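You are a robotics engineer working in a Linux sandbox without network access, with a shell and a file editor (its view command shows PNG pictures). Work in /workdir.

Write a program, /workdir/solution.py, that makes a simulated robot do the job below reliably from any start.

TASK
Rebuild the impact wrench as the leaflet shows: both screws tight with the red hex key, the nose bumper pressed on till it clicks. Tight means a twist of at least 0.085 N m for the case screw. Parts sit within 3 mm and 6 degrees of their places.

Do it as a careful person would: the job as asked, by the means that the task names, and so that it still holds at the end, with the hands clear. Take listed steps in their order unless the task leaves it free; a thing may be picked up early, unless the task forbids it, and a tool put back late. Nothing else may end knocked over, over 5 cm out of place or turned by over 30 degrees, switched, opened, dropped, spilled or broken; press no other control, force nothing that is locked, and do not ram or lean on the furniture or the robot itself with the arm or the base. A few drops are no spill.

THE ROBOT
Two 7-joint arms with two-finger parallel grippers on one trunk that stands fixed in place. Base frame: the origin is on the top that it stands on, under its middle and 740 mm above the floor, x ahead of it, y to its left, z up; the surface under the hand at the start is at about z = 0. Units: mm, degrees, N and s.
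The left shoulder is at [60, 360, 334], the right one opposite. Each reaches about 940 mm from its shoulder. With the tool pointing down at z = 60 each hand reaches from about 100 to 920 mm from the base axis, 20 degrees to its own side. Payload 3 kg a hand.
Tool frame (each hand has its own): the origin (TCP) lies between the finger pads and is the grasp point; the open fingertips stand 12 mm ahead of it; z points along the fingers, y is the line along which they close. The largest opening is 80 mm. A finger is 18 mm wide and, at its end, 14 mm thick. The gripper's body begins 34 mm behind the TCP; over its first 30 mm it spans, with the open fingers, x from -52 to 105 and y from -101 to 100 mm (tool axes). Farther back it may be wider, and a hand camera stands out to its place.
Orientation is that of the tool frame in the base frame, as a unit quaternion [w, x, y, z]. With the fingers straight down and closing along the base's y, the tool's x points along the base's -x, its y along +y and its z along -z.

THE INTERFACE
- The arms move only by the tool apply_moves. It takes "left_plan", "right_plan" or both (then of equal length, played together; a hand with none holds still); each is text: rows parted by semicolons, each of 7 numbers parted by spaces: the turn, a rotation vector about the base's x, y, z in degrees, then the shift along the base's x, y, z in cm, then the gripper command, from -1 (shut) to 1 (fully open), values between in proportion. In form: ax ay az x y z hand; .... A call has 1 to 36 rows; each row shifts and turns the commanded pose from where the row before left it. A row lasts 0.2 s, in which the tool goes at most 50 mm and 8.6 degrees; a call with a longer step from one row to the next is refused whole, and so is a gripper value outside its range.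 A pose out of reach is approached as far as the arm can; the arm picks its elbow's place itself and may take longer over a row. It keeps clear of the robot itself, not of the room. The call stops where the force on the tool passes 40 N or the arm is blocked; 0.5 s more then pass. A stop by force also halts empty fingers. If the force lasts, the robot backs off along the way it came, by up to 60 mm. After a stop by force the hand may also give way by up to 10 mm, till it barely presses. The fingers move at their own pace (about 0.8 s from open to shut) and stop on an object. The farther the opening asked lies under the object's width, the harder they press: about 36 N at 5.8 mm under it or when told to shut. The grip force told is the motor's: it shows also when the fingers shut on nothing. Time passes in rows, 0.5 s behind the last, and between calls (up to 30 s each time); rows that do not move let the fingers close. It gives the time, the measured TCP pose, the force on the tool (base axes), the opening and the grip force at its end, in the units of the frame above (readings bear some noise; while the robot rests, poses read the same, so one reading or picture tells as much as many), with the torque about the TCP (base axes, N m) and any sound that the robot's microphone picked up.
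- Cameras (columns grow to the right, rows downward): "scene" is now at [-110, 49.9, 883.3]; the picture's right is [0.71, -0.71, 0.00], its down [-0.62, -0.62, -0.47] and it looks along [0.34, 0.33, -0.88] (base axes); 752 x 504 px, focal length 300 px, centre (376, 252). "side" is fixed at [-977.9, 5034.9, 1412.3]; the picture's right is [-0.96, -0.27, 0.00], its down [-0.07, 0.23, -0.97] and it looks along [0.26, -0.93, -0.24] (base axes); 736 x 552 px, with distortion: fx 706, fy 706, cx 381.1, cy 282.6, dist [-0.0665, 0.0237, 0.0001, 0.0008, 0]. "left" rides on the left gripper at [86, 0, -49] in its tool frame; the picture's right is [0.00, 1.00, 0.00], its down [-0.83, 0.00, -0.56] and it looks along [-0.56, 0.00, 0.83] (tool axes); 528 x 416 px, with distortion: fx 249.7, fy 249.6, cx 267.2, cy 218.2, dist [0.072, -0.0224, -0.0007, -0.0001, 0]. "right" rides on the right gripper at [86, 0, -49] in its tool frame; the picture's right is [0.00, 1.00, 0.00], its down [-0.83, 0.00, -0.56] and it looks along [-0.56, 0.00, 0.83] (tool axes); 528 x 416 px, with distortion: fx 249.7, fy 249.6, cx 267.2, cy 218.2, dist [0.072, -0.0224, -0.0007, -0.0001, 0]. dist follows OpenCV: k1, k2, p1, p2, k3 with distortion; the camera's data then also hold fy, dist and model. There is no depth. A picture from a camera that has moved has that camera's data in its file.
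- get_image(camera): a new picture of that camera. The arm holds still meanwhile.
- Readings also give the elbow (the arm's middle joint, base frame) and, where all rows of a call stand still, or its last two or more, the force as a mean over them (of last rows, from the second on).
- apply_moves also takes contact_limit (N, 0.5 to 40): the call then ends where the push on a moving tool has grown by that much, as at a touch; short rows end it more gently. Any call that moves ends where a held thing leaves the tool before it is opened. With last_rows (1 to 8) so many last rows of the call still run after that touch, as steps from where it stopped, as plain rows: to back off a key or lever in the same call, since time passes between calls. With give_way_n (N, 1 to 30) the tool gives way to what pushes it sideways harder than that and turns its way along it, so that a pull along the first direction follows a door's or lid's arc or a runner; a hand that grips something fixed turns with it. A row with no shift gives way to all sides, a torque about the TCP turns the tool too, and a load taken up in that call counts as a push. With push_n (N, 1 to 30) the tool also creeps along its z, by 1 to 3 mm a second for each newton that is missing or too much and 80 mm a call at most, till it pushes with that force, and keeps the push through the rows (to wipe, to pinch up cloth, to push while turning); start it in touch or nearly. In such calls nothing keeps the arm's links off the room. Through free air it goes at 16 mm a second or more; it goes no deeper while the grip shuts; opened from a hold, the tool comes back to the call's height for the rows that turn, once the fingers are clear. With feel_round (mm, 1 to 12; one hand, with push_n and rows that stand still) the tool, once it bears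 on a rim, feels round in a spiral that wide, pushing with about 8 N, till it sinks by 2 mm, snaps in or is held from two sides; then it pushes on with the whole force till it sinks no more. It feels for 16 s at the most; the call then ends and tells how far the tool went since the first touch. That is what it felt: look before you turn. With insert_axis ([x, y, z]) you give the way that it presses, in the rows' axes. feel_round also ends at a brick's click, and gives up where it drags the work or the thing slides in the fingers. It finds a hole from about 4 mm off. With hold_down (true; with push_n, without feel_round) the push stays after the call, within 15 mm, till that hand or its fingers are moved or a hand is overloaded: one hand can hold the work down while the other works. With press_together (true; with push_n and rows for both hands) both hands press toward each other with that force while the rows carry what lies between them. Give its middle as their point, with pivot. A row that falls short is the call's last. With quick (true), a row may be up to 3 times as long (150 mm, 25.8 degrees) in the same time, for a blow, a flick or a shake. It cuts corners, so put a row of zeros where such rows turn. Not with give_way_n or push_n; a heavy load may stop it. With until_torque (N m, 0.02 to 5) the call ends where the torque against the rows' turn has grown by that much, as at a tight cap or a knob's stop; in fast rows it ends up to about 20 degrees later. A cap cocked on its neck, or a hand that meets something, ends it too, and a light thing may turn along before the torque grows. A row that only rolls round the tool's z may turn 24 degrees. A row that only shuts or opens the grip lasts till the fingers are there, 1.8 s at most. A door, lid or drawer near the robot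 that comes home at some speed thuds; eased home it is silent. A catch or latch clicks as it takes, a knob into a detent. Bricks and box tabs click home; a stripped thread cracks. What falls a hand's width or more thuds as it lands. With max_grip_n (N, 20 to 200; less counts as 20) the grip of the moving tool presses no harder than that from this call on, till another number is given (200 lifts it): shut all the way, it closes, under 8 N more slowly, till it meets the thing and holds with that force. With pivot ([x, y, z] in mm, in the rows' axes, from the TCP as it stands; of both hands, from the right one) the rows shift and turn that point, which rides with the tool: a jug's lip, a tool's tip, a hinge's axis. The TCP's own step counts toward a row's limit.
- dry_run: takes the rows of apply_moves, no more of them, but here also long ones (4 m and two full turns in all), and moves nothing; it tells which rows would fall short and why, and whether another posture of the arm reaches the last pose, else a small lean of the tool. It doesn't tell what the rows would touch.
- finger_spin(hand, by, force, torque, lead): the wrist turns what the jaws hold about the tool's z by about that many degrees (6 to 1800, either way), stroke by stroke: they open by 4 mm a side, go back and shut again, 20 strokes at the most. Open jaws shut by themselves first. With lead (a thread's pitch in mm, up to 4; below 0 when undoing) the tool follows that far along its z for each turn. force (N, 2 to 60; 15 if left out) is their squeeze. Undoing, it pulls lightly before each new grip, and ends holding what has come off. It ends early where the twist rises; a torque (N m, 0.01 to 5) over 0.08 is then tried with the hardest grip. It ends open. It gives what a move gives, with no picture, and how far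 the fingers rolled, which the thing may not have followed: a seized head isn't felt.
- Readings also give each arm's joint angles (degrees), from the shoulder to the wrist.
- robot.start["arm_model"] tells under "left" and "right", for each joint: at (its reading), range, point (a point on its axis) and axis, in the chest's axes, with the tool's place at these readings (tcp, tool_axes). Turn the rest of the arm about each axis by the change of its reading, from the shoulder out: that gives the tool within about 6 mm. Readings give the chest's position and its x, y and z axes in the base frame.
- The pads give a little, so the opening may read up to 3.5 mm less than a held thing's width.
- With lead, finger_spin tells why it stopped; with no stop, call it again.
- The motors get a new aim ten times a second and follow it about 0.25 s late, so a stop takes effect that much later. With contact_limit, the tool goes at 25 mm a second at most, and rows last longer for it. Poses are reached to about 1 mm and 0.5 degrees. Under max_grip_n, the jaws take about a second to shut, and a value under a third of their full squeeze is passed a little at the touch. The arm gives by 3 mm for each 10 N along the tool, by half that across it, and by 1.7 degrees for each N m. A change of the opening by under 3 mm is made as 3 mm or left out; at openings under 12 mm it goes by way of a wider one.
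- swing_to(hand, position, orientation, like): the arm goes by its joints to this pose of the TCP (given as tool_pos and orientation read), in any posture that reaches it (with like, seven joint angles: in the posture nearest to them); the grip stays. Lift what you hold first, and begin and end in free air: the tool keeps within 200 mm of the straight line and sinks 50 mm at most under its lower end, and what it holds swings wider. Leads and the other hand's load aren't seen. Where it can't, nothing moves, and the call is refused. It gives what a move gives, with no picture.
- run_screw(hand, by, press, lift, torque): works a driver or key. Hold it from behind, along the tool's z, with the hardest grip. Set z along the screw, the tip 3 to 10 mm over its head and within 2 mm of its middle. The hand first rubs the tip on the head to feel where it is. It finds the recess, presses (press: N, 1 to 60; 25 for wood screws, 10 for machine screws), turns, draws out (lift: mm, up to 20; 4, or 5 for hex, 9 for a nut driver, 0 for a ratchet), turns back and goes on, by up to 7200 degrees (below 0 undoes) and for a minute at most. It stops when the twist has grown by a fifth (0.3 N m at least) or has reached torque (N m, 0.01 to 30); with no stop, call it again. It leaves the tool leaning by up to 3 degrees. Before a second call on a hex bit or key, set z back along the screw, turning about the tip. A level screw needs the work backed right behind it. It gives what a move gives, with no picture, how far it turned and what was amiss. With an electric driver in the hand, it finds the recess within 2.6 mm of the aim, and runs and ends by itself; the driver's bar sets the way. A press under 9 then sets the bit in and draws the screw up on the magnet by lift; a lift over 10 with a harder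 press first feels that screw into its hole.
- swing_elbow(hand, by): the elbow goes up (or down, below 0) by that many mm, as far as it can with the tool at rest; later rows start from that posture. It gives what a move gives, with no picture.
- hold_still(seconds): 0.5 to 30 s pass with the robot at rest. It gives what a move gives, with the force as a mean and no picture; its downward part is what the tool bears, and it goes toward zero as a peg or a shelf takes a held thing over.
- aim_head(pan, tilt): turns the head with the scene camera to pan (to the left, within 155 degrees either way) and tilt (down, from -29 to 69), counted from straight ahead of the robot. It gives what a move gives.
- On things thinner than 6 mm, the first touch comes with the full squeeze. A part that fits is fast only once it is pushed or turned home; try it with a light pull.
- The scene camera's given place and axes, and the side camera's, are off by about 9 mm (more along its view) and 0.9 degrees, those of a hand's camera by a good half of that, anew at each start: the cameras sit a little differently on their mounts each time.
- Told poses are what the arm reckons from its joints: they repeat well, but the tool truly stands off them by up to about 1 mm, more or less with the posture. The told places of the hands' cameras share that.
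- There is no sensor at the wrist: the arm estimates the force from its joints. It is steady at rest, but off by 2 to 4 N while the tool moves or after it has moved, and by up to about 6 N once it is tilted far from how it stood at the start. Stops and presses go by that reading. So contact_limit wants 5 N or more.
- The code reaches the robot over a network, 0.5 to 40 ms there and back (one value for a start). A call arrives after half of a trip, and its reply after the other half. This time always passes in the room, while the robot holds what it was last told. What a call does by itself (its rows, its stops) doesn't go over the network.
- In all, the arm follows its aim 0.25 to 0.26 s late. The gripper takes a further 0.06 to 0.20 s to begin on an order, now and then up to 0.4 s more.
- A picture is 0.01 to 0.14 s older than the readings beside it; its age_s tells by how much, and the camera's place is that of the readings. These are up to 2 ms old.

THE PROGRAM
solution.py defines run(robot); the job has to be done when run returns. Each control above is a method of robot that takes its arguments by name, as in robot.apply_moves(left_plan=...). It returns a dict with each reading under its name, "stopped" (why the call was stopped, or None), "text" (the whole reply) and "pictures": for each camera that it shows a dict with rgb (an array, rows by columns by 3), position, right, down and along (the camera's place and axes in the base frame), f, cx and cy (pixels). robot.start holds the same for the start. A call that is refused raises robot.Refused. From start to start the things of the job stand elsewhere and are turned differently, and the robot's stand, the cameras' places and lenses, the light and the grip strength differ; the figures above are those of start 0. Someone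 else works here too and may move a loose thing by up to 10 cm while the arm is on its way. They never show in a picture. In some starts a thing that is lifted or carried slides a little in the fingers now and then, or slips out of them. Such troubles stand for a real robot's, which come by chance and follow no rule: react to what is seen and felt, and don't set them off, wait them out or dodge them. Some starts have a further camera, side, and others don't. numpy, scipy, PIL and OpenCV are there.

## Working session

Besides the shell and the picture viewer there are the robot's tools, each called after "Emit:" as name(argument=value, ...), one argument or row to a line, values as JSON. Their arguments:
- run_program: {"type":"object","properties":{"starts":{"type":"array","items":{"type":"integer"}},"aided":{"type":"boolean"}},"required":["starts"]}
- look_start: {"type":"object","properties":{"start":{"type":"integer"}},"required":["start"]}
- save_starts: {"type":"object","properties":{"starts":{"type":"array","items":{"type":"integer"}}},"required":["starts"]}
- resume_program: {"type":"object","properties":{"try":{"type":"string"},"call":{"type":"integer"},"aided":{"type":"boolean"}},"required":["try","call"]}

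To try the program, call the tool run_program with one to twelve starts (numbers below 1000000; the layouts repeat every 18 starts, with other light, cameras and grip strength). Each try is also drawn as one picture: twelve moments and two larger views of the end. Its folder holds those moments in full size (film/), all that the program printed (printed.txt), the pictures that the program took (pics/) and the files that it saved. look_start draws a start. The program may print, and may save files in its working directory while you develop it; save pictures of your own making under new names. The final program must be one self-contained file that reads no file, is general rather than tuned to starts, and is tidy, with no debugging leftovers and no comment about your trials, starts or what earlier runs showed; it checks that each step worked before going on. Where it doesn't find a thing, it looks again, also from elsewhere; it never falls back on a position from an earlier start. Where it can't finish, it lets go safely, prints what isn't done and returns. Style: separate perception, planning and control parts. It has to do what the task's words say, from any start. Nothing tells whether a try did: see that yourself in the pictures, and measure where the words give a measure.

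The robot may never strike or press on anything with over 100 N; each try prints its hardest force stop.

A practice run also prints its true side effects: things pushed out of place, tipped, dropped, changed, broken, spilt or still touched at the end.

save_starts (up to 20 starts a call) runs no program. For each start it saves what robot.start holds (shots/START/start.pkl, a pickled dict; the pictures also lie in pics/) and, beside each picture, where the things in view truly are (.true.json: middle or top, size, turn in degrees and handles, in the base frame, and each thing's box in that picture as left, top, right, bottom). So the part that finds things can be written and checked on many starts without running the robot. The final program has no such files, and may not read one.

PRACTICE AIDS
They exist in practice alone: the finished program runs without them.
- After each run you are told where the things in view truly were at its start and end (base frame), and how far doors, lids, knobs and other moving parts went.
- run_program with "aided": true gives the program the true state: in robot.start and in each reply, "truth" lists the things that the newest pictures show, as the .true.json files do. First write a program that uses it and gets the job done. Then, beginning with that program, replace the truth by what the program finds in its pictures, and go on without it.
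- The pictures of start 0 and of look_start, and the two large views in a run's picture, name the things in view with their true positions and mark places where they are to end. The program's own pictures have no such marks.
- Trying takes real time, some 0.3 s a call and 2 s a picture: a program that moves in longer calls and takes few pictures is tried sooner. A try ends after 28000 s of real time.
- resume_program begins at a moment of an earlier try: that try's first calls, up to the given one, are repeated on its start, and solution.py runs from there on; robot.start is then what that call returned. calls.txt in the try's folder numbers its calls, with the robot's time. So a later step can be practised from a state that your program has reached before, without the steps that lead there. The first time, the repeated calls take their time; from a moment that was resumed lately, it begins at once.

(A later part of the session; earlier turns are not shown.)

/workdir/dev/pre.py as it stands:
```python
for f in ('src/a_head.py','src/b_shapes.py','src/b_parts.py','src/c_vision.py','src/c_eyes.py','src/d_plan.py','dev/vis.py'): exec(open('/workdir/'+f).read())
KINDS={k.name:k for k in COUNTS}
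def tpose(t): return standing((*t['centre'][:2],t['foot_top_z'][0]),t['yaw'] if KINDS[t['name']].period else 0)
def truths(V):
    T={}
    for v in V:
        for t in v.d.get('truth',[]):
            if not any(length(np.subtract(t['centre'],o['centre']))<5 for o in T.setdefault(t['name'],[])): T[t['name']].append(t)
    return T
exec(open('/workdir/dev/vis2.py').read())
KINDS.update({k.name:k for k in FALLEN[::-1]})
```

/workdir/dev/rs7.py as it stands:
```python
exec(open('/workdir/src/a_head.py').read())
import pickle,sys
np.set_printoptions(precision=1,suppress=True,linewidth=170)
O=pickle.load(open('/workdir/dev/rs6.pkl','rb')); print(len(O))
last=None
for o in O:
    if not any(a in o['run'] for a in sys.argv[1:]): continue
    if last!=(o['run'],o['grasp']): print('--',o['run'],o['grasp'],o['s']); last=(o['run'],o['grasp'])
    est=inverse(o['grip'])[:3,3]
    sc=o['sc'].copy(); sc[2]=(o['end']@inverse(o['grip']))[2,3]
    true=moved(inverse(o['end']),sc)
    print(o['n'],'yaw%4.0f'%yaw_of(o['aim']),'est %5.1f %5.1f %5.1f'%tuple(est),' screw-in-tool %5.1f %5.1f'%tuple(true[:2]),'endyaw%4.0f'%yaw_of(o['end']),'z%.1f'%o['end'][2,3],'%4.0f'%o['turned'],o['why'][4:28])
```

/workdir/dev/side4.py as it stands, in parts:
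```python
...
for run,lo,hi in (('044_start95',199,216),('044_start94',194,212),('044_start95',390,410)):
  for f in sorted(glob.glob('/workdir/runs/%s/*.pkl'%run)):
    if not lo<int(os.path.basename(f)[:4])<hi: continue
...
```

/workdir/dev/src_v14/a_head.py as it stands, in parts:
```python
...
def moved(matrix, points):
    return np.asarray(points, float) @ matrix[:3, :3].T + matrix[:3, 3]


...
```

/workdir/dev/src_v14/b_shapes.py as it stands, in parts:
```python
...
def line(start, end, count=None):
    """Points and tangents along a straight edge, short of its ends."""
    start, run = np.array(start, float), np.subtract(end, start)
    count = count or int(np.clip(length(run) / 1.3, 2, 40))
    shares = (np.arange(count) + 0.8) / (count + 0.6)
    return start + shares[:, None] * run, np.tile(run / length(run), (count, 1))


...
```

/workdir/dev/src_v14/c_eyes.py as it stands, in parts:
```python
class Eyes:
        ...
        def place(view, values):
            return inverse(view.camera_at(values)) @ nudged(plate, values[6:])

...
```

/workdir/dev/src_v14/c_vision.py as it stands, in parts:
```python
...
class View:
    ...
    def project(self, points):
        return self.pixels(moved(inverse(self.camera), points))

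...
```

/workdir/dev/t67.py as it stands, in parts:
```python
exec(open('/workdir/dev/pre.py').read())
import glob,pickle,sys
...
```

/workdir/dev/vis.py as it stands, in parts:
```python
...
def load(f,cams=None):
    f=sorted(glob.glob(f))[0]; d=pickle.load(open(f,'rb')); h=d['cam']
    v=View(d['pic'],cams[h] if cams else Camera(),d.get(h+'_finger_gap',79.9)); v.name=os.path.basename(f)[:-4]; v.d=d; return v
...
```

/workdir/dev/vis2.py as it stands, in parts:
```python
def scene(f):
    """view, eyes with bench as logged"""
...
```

```bash
cd /workdir; python3 dev/rs7.py 067_start156 067_start154 067_start153 067_start150; grep -n "class Load" -A32 src/*.py | cut -d- -f3- | head -60; grep -n "def placing" -A32 src/d_plan.py
```

```text
379
-- 067_start150 1 left
406 yaw 121 est  -2.0  -0.5 109.8  screw-in-tool   0.6   2.9 endyaw -59 z251.5    0 bit has found no recess
426 yaw 150 est  -1.4  -0.1 109.6  screw-in-tool  -0.2  -0.6 endyaw  82 z251.8  260 
446 yaw 120 est  -0.6  -0.3 109.2  screw-in-tool   1.9  -0.1 endyaw  85 z250.3  411 
466 yaw 120 est   0.6  -0.3 108.9  screw-in-tool   2.2  -0.5 endyaw  84 z247.0  674 
487 yaw 121 est   0.9  -0.3 108.1  screw-in-tool   1.6   0.2 endyaw-103 z240.1   35 twist has grown
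508 yaw 120 est   1.7  -0.1 107.8  screw-in-tool   1.9   0.0 endyaw-112 z239.6   36 twist has grown
528 yaw 122 est   1.1  -0.2 107.6  screw-in-tool   2.7  -0.5 endyaw 129 z249.8  351 
548 yaw 121 est   2.1  -0.4 107.2  screw-in-tool   4.9  -0.3 endyaw 129 z247.3  293 
568 yaw 121 est   3.4  -0.5 106.8  screw-in-tool   6.2  -1.0 endyaw 123 z246.2  394 
588 yaw 121 est   5.4  -0.4 106.6  screw-in-tool   6.0  -0.5 endyaw-114 z238.5    4 twist has grown
608 yaw 121 est   5.8  -0.7 106.1  screw-in-tool   5.9   0.0 endyaw -62 z238.7    0 twist has grown
-- 067_start153 2 left
464 yaw 120 est   1.9   0.2 110.3  screw-in-tool  -2.5  -0.5 endyaw -68 z253.5    0 bit has found no recess
484 yaw 150 est   2.7  -0.1 110.1  screw-in-tool  -1.9   7.6 endyaw -65 z237.4    0 bit has slid off the hea
504 yaw 180 est   2.3  -0.6 110.3  screw-in-tool   4.5  -1.4 endyaw 128 z251.2  476 
524 yaw 119 est   3.5  -0.0 109.8  screw-in-tool   6.3  -0.9 endyaw 131 z249.7  383 
544 yaw 119 est   4.4  -0.1 109.9  screw-in-tool   6.9  -1.1 endyaw 124 z249.6  101 
565 yaw 119 est   6.0  -0.3 109.5  screw-in-tool   6.9  -0.4 endyaw 133 z248.4  101 
585 yaw 118 est   7.0  -0.2 109.2  screw-in-tool   8.7  -0.9 endyaw 134 z248.1   71 
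605 yaw 119 est   7.3  -0.5 108.8  screw-in-tool   8.8  -0.9 endyaw 171 z240.9  107 twist has grown
625 yaw 118 est   7.9  -0.5 108.8  screw-in-tool   4.5   1.3 endyaw-102 z244.6    0 bit has found no recess
645 yaw 119 est   8.2  -0.3 108.8  screw-in-tool   5.2  -0.2 endyaw -98 z244.4    0 bit has found no recess
665 yaw 118 est   9.6  -0.2 108.4  screw-in-tool   7.0  -3.8 endyaw -64 z246.6    0 bit has found no recess
685 yaw 179 est  11.1  -0.0 108.0  screw-in-tool   0.0   0.8 endyaw -36 z235.9    0 bit has slid off the hea
705 yaw-151 est  10.5  -0.4 108.2  screw-in-tool   5.7   2.0 endyaw -92 z244.4    0 bit has found no recess
725 yaw 118 est  13.5  -0.3 107.1  screw-in-tool  -0.5  -3.4 endyaw -57 z173.9    0 ouch within 4 cm
745 yaw-151 est  12.3  -0.0 107.7  screw-in-tool  14.1  -0.2 endyaw-134 z239.7    4 twist has grown
-- 067_start153 3 left
792 yaw 149 est   3.7  -0.0 110.7  screw-in-tool   6.6  -0.2 endyaw 132 z251.1  698 
812 yaw 120 est   5.4  -0.2 110.1  screw-in-tool   6.6  -0.8 endyaw  82 z249.5  272 
833 yaw 120 est   6.1  -0.2 109.6  screw-in-tool   7.2   0.1 endyaw 178 z241.2  177 twist has grown
853 yaw 120 est   7.2  -0.1 108.6  screw-in-tool   7.4   0.1 endyaw -73 z240.9    4 twist has grown
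-- 067_start154 2 left
451 yaw 179 est   2.0  -0.2 110.8  screw-in-tool  -5.6   2.6 endyaw -36 z238.5    0 bit has slid off the hea
471 yaw -89 est   3.1   0.1 110.7  screw-in-tool   1.5   2.4 endyaw -31 z250.8    0 bit has found no recess
491 yaw   0 est   4.0  -0.2 110.3  screw-in-tool   4.2  -1.0 endyaw-158 z246.7  156 bit has left its recess
511 yaw 122 est  -4.1  -0.9 113.0  screw-in-tool   4.6   6.9 endyaw 130 z245.9  659 
531 yaw 121 est  -3.7  -0.3 113.6  screw-in-tool  -0.1  -1.1 endyaw 123 z245.7  264 urns freely and follows 
551 yaw 121 est  -7.1   0.1 114.0  screw-in-tool  -7.3   0.7 endyaw 120 z179.9    0 ouch within 4 cm
571 yaw 120 est  -6.6  -0.3 114.0  screw-in-tool   3.3 -10.4 endyaw-171 z176.8    0 bit has slid off the hea
591 yaw 120 est  -6.7  -0.4 114.1  screw-in-tool  -6.8   0.3 endyaw 120 z180.4    0 ouch within 4 cm
611 yaw 121 est  -6.2  -0.4 114.0  screw-in-tool -41.8  -4.6 endyaw 166 z191.7  100 bit has left its recess
-- 067_start154 4 left
791 yaw 180 est  -2.1   0.0 111.0  screw-in-tool   3.4  -0.3 endyaw -77 z250.0    0 bit has found no recess
812 yaw -89 est  -1.3   0.7 110.5  screw-in-tool  -0.6   1.5 endyaw  -7 z248.3  394 bit has found no recess
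832 yaw -59 est -10.1   0.0 113.1  screw-in-tool  -5.6   8.4 endyaw-124 z239.4    0 bit has found no recess
852 yaw -90 est -12.1  -0.2 112.5  screw-in-tool -15.1   3.9 endyaw-113 z257.1    0 bit has found no recess
872 yaw -90 est  -1.4   0.7 109.3  screw-in-tool  -6.4  -0.1 endyaw -97 z250.3    0 bit has found no recess
892 yaw -61 est   1.4  -0.2 108.9  screw-in-tool   3.3  -0.3 endyaw 118 z247.6  393 
912 yaw 120 est   1.5   0.5 108.7  screw-in-tool   2.6   0.4 endyaw-141 z240.5  287 twist has grown
932 yaw -30 est  -6.6   0.1 111.4  screw-in-tool  -2.8   5.5 endyaw -93 z238.2    0 bit has found no recess
952 yaw -89 est -11.5  -0.4 112.6  screw-in-tool -12.2   4.2 endyaw-112 z255.6    0 bit has found no recess
972 yaw -30 est  -5.3  -0.2 111.0  screw-in-tool  -7.4  -1.1 endyaw -32 z233.9    0 bit has slid off the hea
992 yaw -31 est  -7.4  -0.2 111.8  screw-in-tool  -3.1  11.3 endyaw -91 z177.6    0 twist has grown
1012 yaw -90 est -10.7  -0.3 112.8  screw-in-tool  22.4   6.7 endyaw 117 z262.5   51 
1032 yaw 121 est  -8.1  -0.6 112.2  screw-in-tool  -9.0  -0.4 endyaw 120 z177.1    0 ouch within 4 cm
1053 yaw 121 est  -8.4  -0.6 112.3  screw-in-tool  -8.9  -0.8 endyaw 121 z177.5    0 ouch within 4 cm
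-- 067_start154 5 right
1244 yaw  64 est  -1.6   0.7 110.9  screw-in-tool   0.3  -0.2 endyaw  30 z242.7    5 twist has grown
1264 yaw  -1 est  -0.2   0.2 110.5  screw-in-tool   0.2   0.6 endyaw 146 z242.8    5 twist has grown
1284 yaw  -1 est  -0.2   0.0 110.4  screw-in-tool   0.7   1.0 endyaw -79 z254.7  522 
1305 yaw -61 est  -0.0  -0.3 110.3  screw-in-tool   4.7   2.5 endyaw 122 z248.5    0 bit has found no recess
1325 yaw -30 est   0.3   0.1 110.0  screw-in-tool  -1.0   1.0 endyaw -80 z249.9  241 
1345 yaw -60 est  -0.8   0.0 109.8  screw-in-tool   0.9  -3.3 endyaw -80 z253.0  141 
1365 yaw -60 est  -1.5  -0.1 109.5  screw-in-tool   1.9   3.1 endyaw 154 z246.1    0 bit has found no recess
1385 yaw  -0 est  -2.3   0.1 109.1  screw-in-tool   1.2   0.3 endyaw -75 z247.2  221 
1405 yaw -61 est   1.0  -0.3 108.2  screw-in-tool   1.6   0.4 endyaw  65 z240.3   20 twist has grown
1426 yaw -30 est   1.0   0.1 108.2  screw-in-tool  -1.7   2.0 endyaw-177 z239.8    5 twist has grown
-- 067_start156 1 left
432 yaw 120 est  -1.7  -0.2 110.6  screw-in-tool   0.3  -0.4 endyaw 121 z252.9  111 
452 yaw 121 est  -1.4  -0.7 110.2  screw-in-tool   1.6   0.5 endyaw 128 z252.1  584 
472 yaw 121 est  -3.4  -0.0 110.2  screw-in-tool   1.7  -0.6 endyaw  90 z248.9  251 
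492 yaw 120 est  -1.8  -0.1 109.9  screw-in-tool   2.4   0.1 endyaw  80 z248.4  201 
513 yaw 120 est  -1.3  -0.0 110.5  screw-in-tool   2.6  -1.1 endyaw  83 z247.3  221 
533 yaw 121 est  -0.1  -0.2 110.6  screw-in-tool   2.3   0.8 endyaw-159 z240.9  128 twist has grown
553 yaw 121 est   0.7  -0.0 108.9  screw-in-tool   2.5  -0.3 endyaw -54 z240.7    0 twist has grown
573 yaw 150 est  -4.9  -0.0 108.2  screw-in-tool   6.5   5.5 endyaw  -6 z238.1    0 bit has found no recess
593 yaw-149 est  -1.7   0.1 108.2  screw-in-tool   0.8  -0.2 endyaw -59 z243.8    0 bit has found no recess
613 yaw 151 est  -3.7  -0.1 107.6  screw-in-tool  10.0   2.9 endyaw -50 z238.2    0 twist has grown
633 yaw 150 est  -0.9  -0.4 107.0  screw-in-tool   3.9  -0.3 endyaw -55 z240.1    4 twist has grown
653 yaw 150 est  -3.6  -0.1 107.9  screw-in-tool   7.6   5.6 endyaw -29 z237.6    0 bit has found no recess
673 yaw-180 est  -3.9  -0.1 107.9  screw-in-tool  -4.6  -2.0 endyaw 175 z233.4  221 bit has slid off the hea
693 yaw 121 est   2.8  -0.0 108.0  screw-in-tool   4.5  -2.7 endyaw  -4 z243.3    0 bit has found no recess
713 yaw-149 est   1.0   0.0 107.8  screw-in-tool   5.4   5.8 endyaw  89 z243.5   91 
733 yaw 121 est   5.1  -0.4 108.1  screw-in-tool   1.1  -1.6 endyaw -28 z242.7    0 bit has found no recess
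753 yaw-180 est   6.4   0.0 108.0  screw-in-tool  -2.3   3.2 endyaw -35 z230.0    0 bit has slid off the hea
773 yaw-179 est   6.9  -0.3 107.8  screw-in-tool  -1.0   5.9 endyaw -35 z228.9    0 bit has slid off the hea
794 yaw-180 est   6.9  -0.4 108.1  screw-in-tool   1.1   1.6 endyaw -49 z236.5    0 bit has found no recess
814 yaw 150 est  -0.1  -0.1 107.7  screw-in-tool   8.0   6.3 endyaw   6 z236.3    0 twist has grown
-- 067_start156 2 left
933 yaw 121 est   1.2   1.0 110.5  screw-in-tool  -4.1  -3.6 endyaw -34 z245.5    0 bit has found no recess
953 yaw 180 est   1.6  -0.2 110.7  screw-in-tool  -8.8   2.8 endyaw -35 z233.7    0 bit has slid off the hea
973 yaw-180 est   0.6  -0.2 110.8  screw-in-tool  -7.5   0.1 endyaw -40 z233.4    0 bit has found no recess
993 yaw-179 est  -5.0  -0.0 111.2  screw-in-tool  -8.5  -0.1 endyaw-180 z179.8    0 ouch within 4 cm
1013 yaw 121 est   1.1  -0.1 112.7  screw-in-tool  -6.5  -3.2 endyaw  -4 z233.8    0 bit has slid off the hea
1033 yaw-150 est   0.4   0.2 108.9  screw-in-tool  -2.0   0.4 endyaw  -8 z239.0    0 bit has found no recess
1053 yaw-150 est   4.9  -0.0 109.7  screw-in-tool   6.1   0.6 endyaw-178 z241.2    5 twist has grown
-- 067_start156 3 left
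1098 yaw 121 est  -0.7   1.3 110.5  screw-in-tool  -4.0   2.8 endyaw -18 z245.9    0 bit has found no recess
1118 yaw-180 est  -0.1   2.4 110.3  screw-in-tool   1.2   3.0 endyaw-176 z242.4   -1 force on the tool passed
1138 yaw 120 est  -0.7   2.5 110.5  screw-in-tool   1.3   3.2 endyaw 174 z242.4   20 twist has grown
1158 yaw 120 est  -1.3   2.5 110.2  screw-in-tool  -0.1   3.1 endyaw-133 z242.2   19 twist has grown
1178 yaw 121 est  -0.3   2.2 110.9  screw-in-tool  -2.5   8.6 endyaw-119 z251.6    0 bit has found no recess
1198 yaw 121 est  -0.3   2.1 110.8  screw-in-tool   2.0   2.6 endyaw 124 z253.0  534 
1218 yaw 122 est  -0.6   2.4 110.8  screw-in-tool   1.5   2.9 endyaw 126 z253.3  282 
1238 yaw 122 est  -0.6   2.3 110.6  screw-in-tool   0.7   3.1 endyaw 131 z249.3  544 
1258 yaw 122 est  -0.6   2.4 110.7  screw-in-tool  -1.1   1.6 endyaw -69 z242.4    4 twist has grown
1278 yaw 150 est  -1.7   2.4 110.6  screw-in-tool  -0.8   1.9 endyaw -73 z242.5    5 twist has grown
src/d_plan.py:184:class Load:
    """A thing in the fingers: its pose in the tool frame when it was taken, and its slide since then."""

    def __init__(self, thing, taken):
        self.thing, self.kind, self.taken, self.slide = thing, thing.kind, taken, np.zeros(6)
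        self.touch = pose((0, 0, 6), (0, np.degrees(np.arctan2(-taken[0, 2], -taken[2, 2])), 0))

    def place(self, slide):
        """Its pose in the tool frame after a slide. The slide's origin is where the pads touch, its z points down."""
        return self.touch @ pose(slide[:3], slide[3:]) @ inverse(self.touch) @ self.taken

    @property
    def grip(self):
        """The pose of the tool in the thing's frame."""
        return inverse(self.place(self.slide))


class Bench:
    """What is known of the places of things. A thing that a hand holds is not among them."""

    # Loose things may get moved, so ways through the air keep above the tallest of them.
    COVER = Room([(350, 50, 0, 300, 600, 0, 92)])
    # The wall behind the bench, the posts at its ends and what stands on the next benches.
    SHED = [(840, 0, 0, 100, 3000, 0, 3000), *((840, y, 0, 200, 300, 0, 3000) for y in (1000, -1000)),
            *((400, y, 0, 500, 450, 0, 260) for y in (1400, -1400))]
    ROBOT_FEET = [(0, 0, 0, 0, 0, 45, 100), *((60, y, 0, 0, 0, 80, 141) for y in (360, -360)),
                  *((-8, y, 0, 60, 68, 25, 25) for y in (360, -360))]
    FAR_SIDE = [(720 + 8.5 * step, 50, 0, 220 - 8.5 * step, 650, 0, 33 * (step + 1)) for step in range(8)]

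    def __init__(self):
        self.fixtures = {}
        self.things = []
        self.carried = set()    # the kinds that have been in the fingers, and so may have fallen
775:    def placing(self, side, thing, grip, seat, failed=(), first=False):
776-        """How to bring a held thing to its seat, or None."""
777-        if side == seat.cramped or seat.straight and (tilt_of(grip) < 174 or grip[2, 3] > thing.kind.height):
778-            return None
779-        room = self.bench.room(thing)
780-        yaws = np.arange(0, 360, seat.period) if seat.period else np.arange(0, 360, 30) - yaw_of(grip)
781-        options = []
782-        for yaw in yaws:
783-            tool = seat.pose @ standing((0, 0, 0), yaw) @ grip
784-            cost = self.hand_cost([tool], thing.kind.release, room, 0.3 if first else -2)
785-            if cost is not None:
786-                options.append((cost, side, tool))
787-
788-        def solve(_, tool):
789-            return self.reach(side, tool, [raised(tool, by) for by in seat.hovers], room)
790-
791-        if first:
792-            for cost, _, tool in sorted(options, key=lambda option: option[0]):
793-                found = solve(side, tool)
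794-                if found:
795-                    found.cost += cost
796-                    return found
797-            return None
798-        return self.cheapest(options, solve, failed)
799-
800-
801-ANVIL_PLACE, CASE_PLACE = standing((0, 0, 61), 90), standing((0, 0, 0), 90)
802-# The parts in the leaflet's order, each with its seat.
803-ASSEMBLY = [
804-    *((GEAR, Seat(standing(PIN_RADIUS * heading(bearing)), 12, 12)) for bearing in PIN_BEARINGS),
805-    (SPINDLE, Seat(standing((0, 0, 0)), 12, 12)),
806-    (SEAT, Seat(standing((0, 0, 16.7)), 51, 51)),
807-    (SPRING, Seat(standing((0, 0, 20)), 48, 48)),
```

```bash
cd /workdir; grep -n "def key_shape" -A14 src/b_parts.py; cat dev/vis.py dev/vis2.py | head -90; ls runs/067_start154/ | sed -n 140,175p; cat dev/trace.py | head -80
```

```text
82:def key_shape():
83-    edges = [line((-33, y, 114.2), (33, y, 114.2), 20) for y in (7.05, -7.05)] + [circle(2.6, 0.2, count=40)]
84-    edges += [line((x, -4, z), (x, 4, z), 20) for x in (37.4, -37.4) for z in (115.3, 100.2)]
85-    patch = Patch(RED, lattice([0, -16, 16, -32, 32], [-2, 2], [112]),
86-                  np.r_[lattice([-25, 0, 25], [-17, 17], [112]), lattice([-47, 47], [0], [112])])
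87-    return Shape([Prism(rectangle(37.6, 7.3), 100.2, 114.4), Tube(2.7, 0, 101)], edges, [Tube(2.85, 1, 80)], [patch],
88-                 range(0, 180, 10), (-6, -3, 0, 3, 6))
89-
90-
91-def plate_shape():
92-    """The motor's plate with its three pins and two screw holes; its top is at z = 0."""
93-    middle, ear = 33.8, 8.8
94-    spread = np.degrees(np.arccos((middle - ear) / HOLE_RADIUS))
95-    pins = [Tube(2.4, 0, 12, at=PIN_RADIUS * heading(angle)[:2]) for angle in PIN_BEARINGS]
96-    solids, edges = [Tube(5.2, 0, 10), Tube(middle, -8, 0)] + pins, []
import pickle,glob,json,time,os,sys
def load(f,cams=None):
    f=sorted(glob.glob(f))[0]; d=pickle.load(open(f,'rb')); h=d['cam']
    v=View(d['pic'],cams[h] if cams else Camera(),d.get(h+'_finger_gap',79.9)); v.name=os.path.basename(f)[:-4]; v.d=d; return v
def overlay(items,out='/workdir/m.png',sc=4,cols=3,pad=12,cell=None):
    """items: (view, [pixel arrays], label)"""
    ims=[]
    for v,pxs,label in items:
        P=np.concatenate(pxs) if len(pxs) and sum(map(len,pxs)) else np.array([[0,0],v.size-1.])
        lo=np.clip(P.min(0)-pad,0,v.size-20).astype(int); hi=np.clip(P.max(0)+pad,lo+20,v.size).astype(int)
        k=sc if cell is None else cell/max(hi-lo)
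        im=v.rgb[lo[1]:hi[1],lo[0]:hi[0],::-1]; im=(255*(im/255)**0.75).astype(np.uint8)
        im=cv2.resize(im,None,fx=k,fy=k,interpolation=cv2.INTER_CUBIC)
        for j,px in enumerate(pxs):
            for p in (px-lo+0.5)*k-0.5: cv2.circle(im,tuple(int(c) for c in np.round(p*8)),8,[(0,0,255),(0,255,0),(255,255,0),(255,0,255)][j%4],-1,cv2.LINE_AA,3)
        if v.size[0]==528: im=np.ascontiguousarray(im[::-1,::-1])
        cv2.putText(im,label,(3,14),0,.45,(0,255,255)); ims.append(im)
    H=max(i.shape[0] for i in ims);W=max(i.shape[1] for i in ims); cols=min(cols,len(ims))
    M=np.zeros((H*((len(ims)+cols-1)//cols),W*cols,3),np.uint8)
    for k,i in enumerate(ims): M[(k//cols)*H:(k//cols)*H+i.shape[0],(k%cols)*W:(k%cols)*W+i.shape[1]]=i
    cv2.imwrite(out,M)
def drawn(v,shape,where,screens=()):
    pts,px,n=Sighting(v,shape,lambda x:inverse(v.camera)@where,v.screens[:1]+list(screens)).edges([]); o,w=nearest_edges(v,px,n,1.5); g=(w>.4)&(abs(o)<.8); return [px[~g],px[g]]
np.set_printoptions(precision=2,suppress=True,linewidth=170)
RUNS=sorted(glob.glob('/workdir/runs/021_*'))+['/workdir/runs/022_start28']+sorted(glob.glob('/workdir/runs/024_*'))
def scene(f):
    """view, eyes with bench as logged"""
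    E=Eyes(None,Bench()); v=load(f,E.cameras); d=v.d
    for s,(o,w) in d['cams'].items(): E.cameras[s].offset=o; E.cameras[s].wood=w
    E.bench.fixtures={globals()[n]:p for n,p in d['fixtures'].items()}; E.bench.things=[Thing(KINDS[n],p,f) for n,p,f in d['things']]
    class H: side=d['cam']; load=None; gap=v.gap; pose=v.tool
    if H.side in d['held']: n,g,p=d['held'][H.side]; H.load=Load(Thing(KINDS[n],p),inverse(g))
    E.look=lambda h:v
    return v,E,H
def full(v): return np.array([[12,12],[515,403.]])
ST0=pickle.load(open(sorted(glob.glob('/workdir/shots/*/start.pkl'))[0],'rb'))
class FH:
    def __init__(s,side,q): s.side=side; s.kinematics=Kinematics(ST0['arm_model'][side],ST0['chest position']); s.planner=ArmPlanner(s.kinematics); s.joints=np.array(q,float)
def planner_at(f):
    v,E,H=scene(f); return Planner({s:FH(s,v.d[s+'_joint angles']) for s in OTHER},E.bench),E.bench,v,H
0640_draw_out_key.pkl
0643_draw_out_key.pkl
0649_aim_key.pkl
0651_aim_key.pkl
0655_insert_key.pkl
0657_insert_key.pkl
0661_draw_out_key.pkl
0664_draw_out_key.pkl
0667_draw_out_key.pkl
0672_aim_key.pkl
0674_aim_key.pkl
0678_insert_key.pkl
0680_insert_key.pkl
0684_draw_out_key.pkl
0687_draw_out_key.pkl
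0690_draw_out_key.pkl
0696_aim_key.pkl
0698_aim_key.pkl
0702_insert_key.pkl
0704_insert_key.pkl
0708_draw_out_key.pkl
0711_draw_out_key.pkl
0714_draw_out_key.pkl
0719_aim_key.pkl
0721_aim_key.pkl
0725_insert_key.pkl
0727_insert_key.pkl
0731_draw_out_key.pkl
0734_draw_out_key.pkl
0737_draw_out_key.pkl
0742_aim_key.pkl
0744_aim_key.pkl
0748_insert_key.pkl
0754_find_key.pkl
0757_find_key.pkl
0759_find_key.pkl

# ---- development only: logging
import pickle,time,functools
np.set_printoptions(precision=1,suppress=True,linewidth=170)
LOG=open('log.txt','w'); STATE=dict(n=0,tag='',depth=0,t=0)
def log(*a): print('%6.1f'%STATE['t'],'  '*STATE['depth'],*a,file=LOG,flush=True)
def brief(x):
    if isinstance(x,np.ndarray) and x.shape==(4,4): return '<%.1f %.1f %.1f y%.1f t%.1f>'%(*x[:3,3],yaw_of(x),min(tilt_of(x),180-tilt_of(x)))
    if isinstance(x,Thing): return x.kind.name.split()[-1]+brief(x.pose)
    if isinstance(x,Kind): return x.name
    if isinstance(x,Hand): return x.side
    if isinstance(x,Reach): return 'Reach(%s %s hover%.0f c%.0f q%s)'%(x.side,brief(x.tool),length(x.hover[:3,3]-x.tool[:3,3]),x.cost,x.joints.round())
    if isinstance(x,Seat): return 'seat'+brief(x.pose)
    if isinstance(x,Shape): return 'shape'
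    if isinstance(x,dict): return 'reply'
    if isinstance(x,(list,tuple)): return '['+' '.join(map(brief,x))+']'
    if isinstance(x,float): return '%.2f'%x
    return str(x)[:90]
def traced(cls,*names):
    for name in names:
        def wrap(f,name=name):
            def g(self,*a,**k):
                log('>',name,*map(brief,a)); STATE['depth']+=1; old=STATE['tag']; STATE['tag']=name+''.join('_'+x.kind.name.split()[-1] for x in [(y.load and y.load.thing) if isinstance(y,Hand) else y for y in a] if isinstance(x,Thing))[:12]
                try: r=f(self,*a,**k)
                except Exception as e: log('!!',name,repr(e)); raise
                finally: STATE['depth']-=1; STATE['tag']=old
                if r is not None: log('<',name,brief(r))
                return r
            return g
        if hasattr(cls,name): setattr(cls,name,wrap(getattr(cls,name)))
_call=Link.call
def call(self,name,**k):
    STATE['n']+=1
    try: r=_call(self,name,**k)
    except Exception as e: log('#%d'%STATE['n'],name,'REFUSED',str(e)[:300]); raise
    R=self.readings; STATE['t']=R['time']
    side=k.get('hand') or ('left' if 'left_plan' in k else 'right' if 'right_plan' in k else None)
    if name=='get_image':
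        d={a:b for a,b in R.items() if a not in('pictures',)}; d['pic']=r['pictures'][k['camera']]; d['cam']=k['camera']; d.update(STATE.get('extra',lambda:{})())
        pickle.dump(d,open('%04d_%s.pkl'%(STATE['n'],STATE['tag']),'wb'))
    elif name=='dry_run':
        if 'short' in r['text']: log('#%d dry'%STATE['n'],r['text'][:260].replace('\n',' | '))
    elif side:
        rest=[l for l in r['text'].split('\n') if not l.startswith(('chest','head','left_','right_','time','left m','right m','left j','right j'))]
        w,x,y,z=R[side+'_orientation']; T=pose(R[side+'_tool_pos'],Rotation.from_quat([x,y,z,w]).as_rotvec(degrees=True))
        log('#%d'%STATE['n'],name[:5],side[0],brief(T),'F',np.array(R[side+'_contact_force']),'gap',R[side+'_finger_gap'],{a:b for a,b in k.items() if a not in('hand','left_plan','right_plan','position','orientation','like','insert_axis')} or '',
            'dq%.0f'%np.abs(np.array(k['like'])-R[side+'_joint angles']).max() if 'like' in k else '',' | '.join(rest).replace('the force on the tool changed by as much as was asked','TOUCH').split('; the commanded pose')[0][:500])
    return r
Link.call=call
traced(Mover,'take','shove','rake','grasp','make_room','set_down','bring','insert','let_go','draw_out','put','lay_down','pass_over','take_upright','stand_up')
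traced(Worker,'fit','tighten','return_key','survey','calibrate','search','press_bumper','true_anvil','true_case','fit_screw')
traced(Eyes,'find','aim','seated','drive','follow')
KINDS={k.name:k for k in COUNTS}
def truth_of(kind,where):
    T=[t for t in STATE['link'].readings.get('truth',[]) if t['name']==kind.name]
    if not T: return ''
    c=moved(where,(0,0,kind.height/2)); t=min(T,key=lambda t:length(c-t['centre']))
    return 'err%s yaw%.0f tilt%.0f'%(c-t['centre'],wrapped(yaw_of(where)-t['yaw'],180)*bool(kind.period),t['tilt'])
def wrapf(name,after):
    f=globals()[name]
    def g(*a,**k):
        r=f(*a,**k); after(r,*a,**k); return r
    globals()[name]=g
def wrapm(cls,name,after):
    f=getattr(cls,name)
    def g(*a,**k):
        r=f(*a,**k); after(r,*a,**k); return r
    setattr(cls,name,g)
NAMES={k.shape:k for k in COUNTS}
def _m(r,view,shape,guess,*a,**k):
    if not STATE.get('quiet'): log('measure',NAMES[shape].name if shape in NAMES else 'fixture','m%.2f'%r[1],np.roll(way_between(guess,r[0]),3),truth_of(NAMES[shape],r[0]) if shape in NAMES else brief(r[0]))
wrapf('measure',_m)
wrapm(Eyes,'correct_grip',lambda f,e,view,hand:log('grip m%.2f'%f.match,f.values,truth_of(hand.load.kind,view.tool@inverse(hand.load.grip))))
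wrapm(Eyes,'refind_grip',lambda f,e,views,hand:log('REGRIP m%.2f'%f.match,f.values,truth_of(hand.load.kind,views[-1].tool@inverse(hand.load.grip))))
wrapm(Eyes,'true_camera',lambda r,e,views:log('camera',r,views[0].source.offset,brief(e.bench.plate)))
_stock=Eyes.take_stock
def stock(self,*a):
    old=list(self.bench.things); STATE['quiet']=True; r=_stock(self,*a); STATE['quiet']=False
    for t in old:
        if t not in self.bench.things: log('STOCK -',brief(t))
```

```bash
cd /workdir; cat > dev/k1.py <<'E'
exec(open('/workdir/dev/pre.py').read())
def seq(run,n):
    fs=sorted(glob.glob('/workdir/runs/%s/*.pkl'%run)); 
    return [f for f in fs if n<int(f.split('/')[-1][:4])<n+21][:5]
rows=[]
for a in sys.argv[1:]:
    run,n=a.split(':'); ims=[]
    for f in seq('067_start'+run,int(n)):
        v,E,H=scene(f)
        if not H.load: continue
        tip=H.load.place(np.zeros(6))
        P=v.project(moved(v.tool,np.array([[x,0,110.] for x in (-10,-5,0,5,10)])))
        im=v.rgb[::-1,::-1]; im=(255*(im/255)**0.7).astype(np.uint8)[...,::-1]
        c=(v.size-1-P[2]).astype(int); k=3; x0,y0=c[0]-45,c[1]-40
        cr=cv2.resize(im[y0:y0+150,x0:x0+90],None,fx=k,fy=k,interpolation=cv2.INTER_CUBIC)
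        for p in P:
            q=((v.size-1-p)-(x0,y0)+.5)*k; cv2.line(cr,(int(q[0]-50),int(q[1])),(int(q[0]-35),int(q[1])),(255,0,0),1)
        q=((v.size-1-v.project(moved(v.tool,tip[:3,3])))-(x0,y0)+.5)*k; cv2.line(cr,(int(q[0]+20),int(q[1])),(int(q[0]+40),int(q[1])),(0,0,255),1)
        cv2.putText(cr,f.split('/')[-1][:12]+' %.1f'%tip[0,3],(3,14),0,.45,(0,255,255)); ims.append(cr)
    rows.append(np.hstack(ims+[np.zeros_like(ims[0])]*(5-len(ims))))
cv2.imwrite('/workdir/m.png',np.vstack(rows))
E
python3 dev/k1.py 154:491 154:812 156:553
```

```text
(no output)
```

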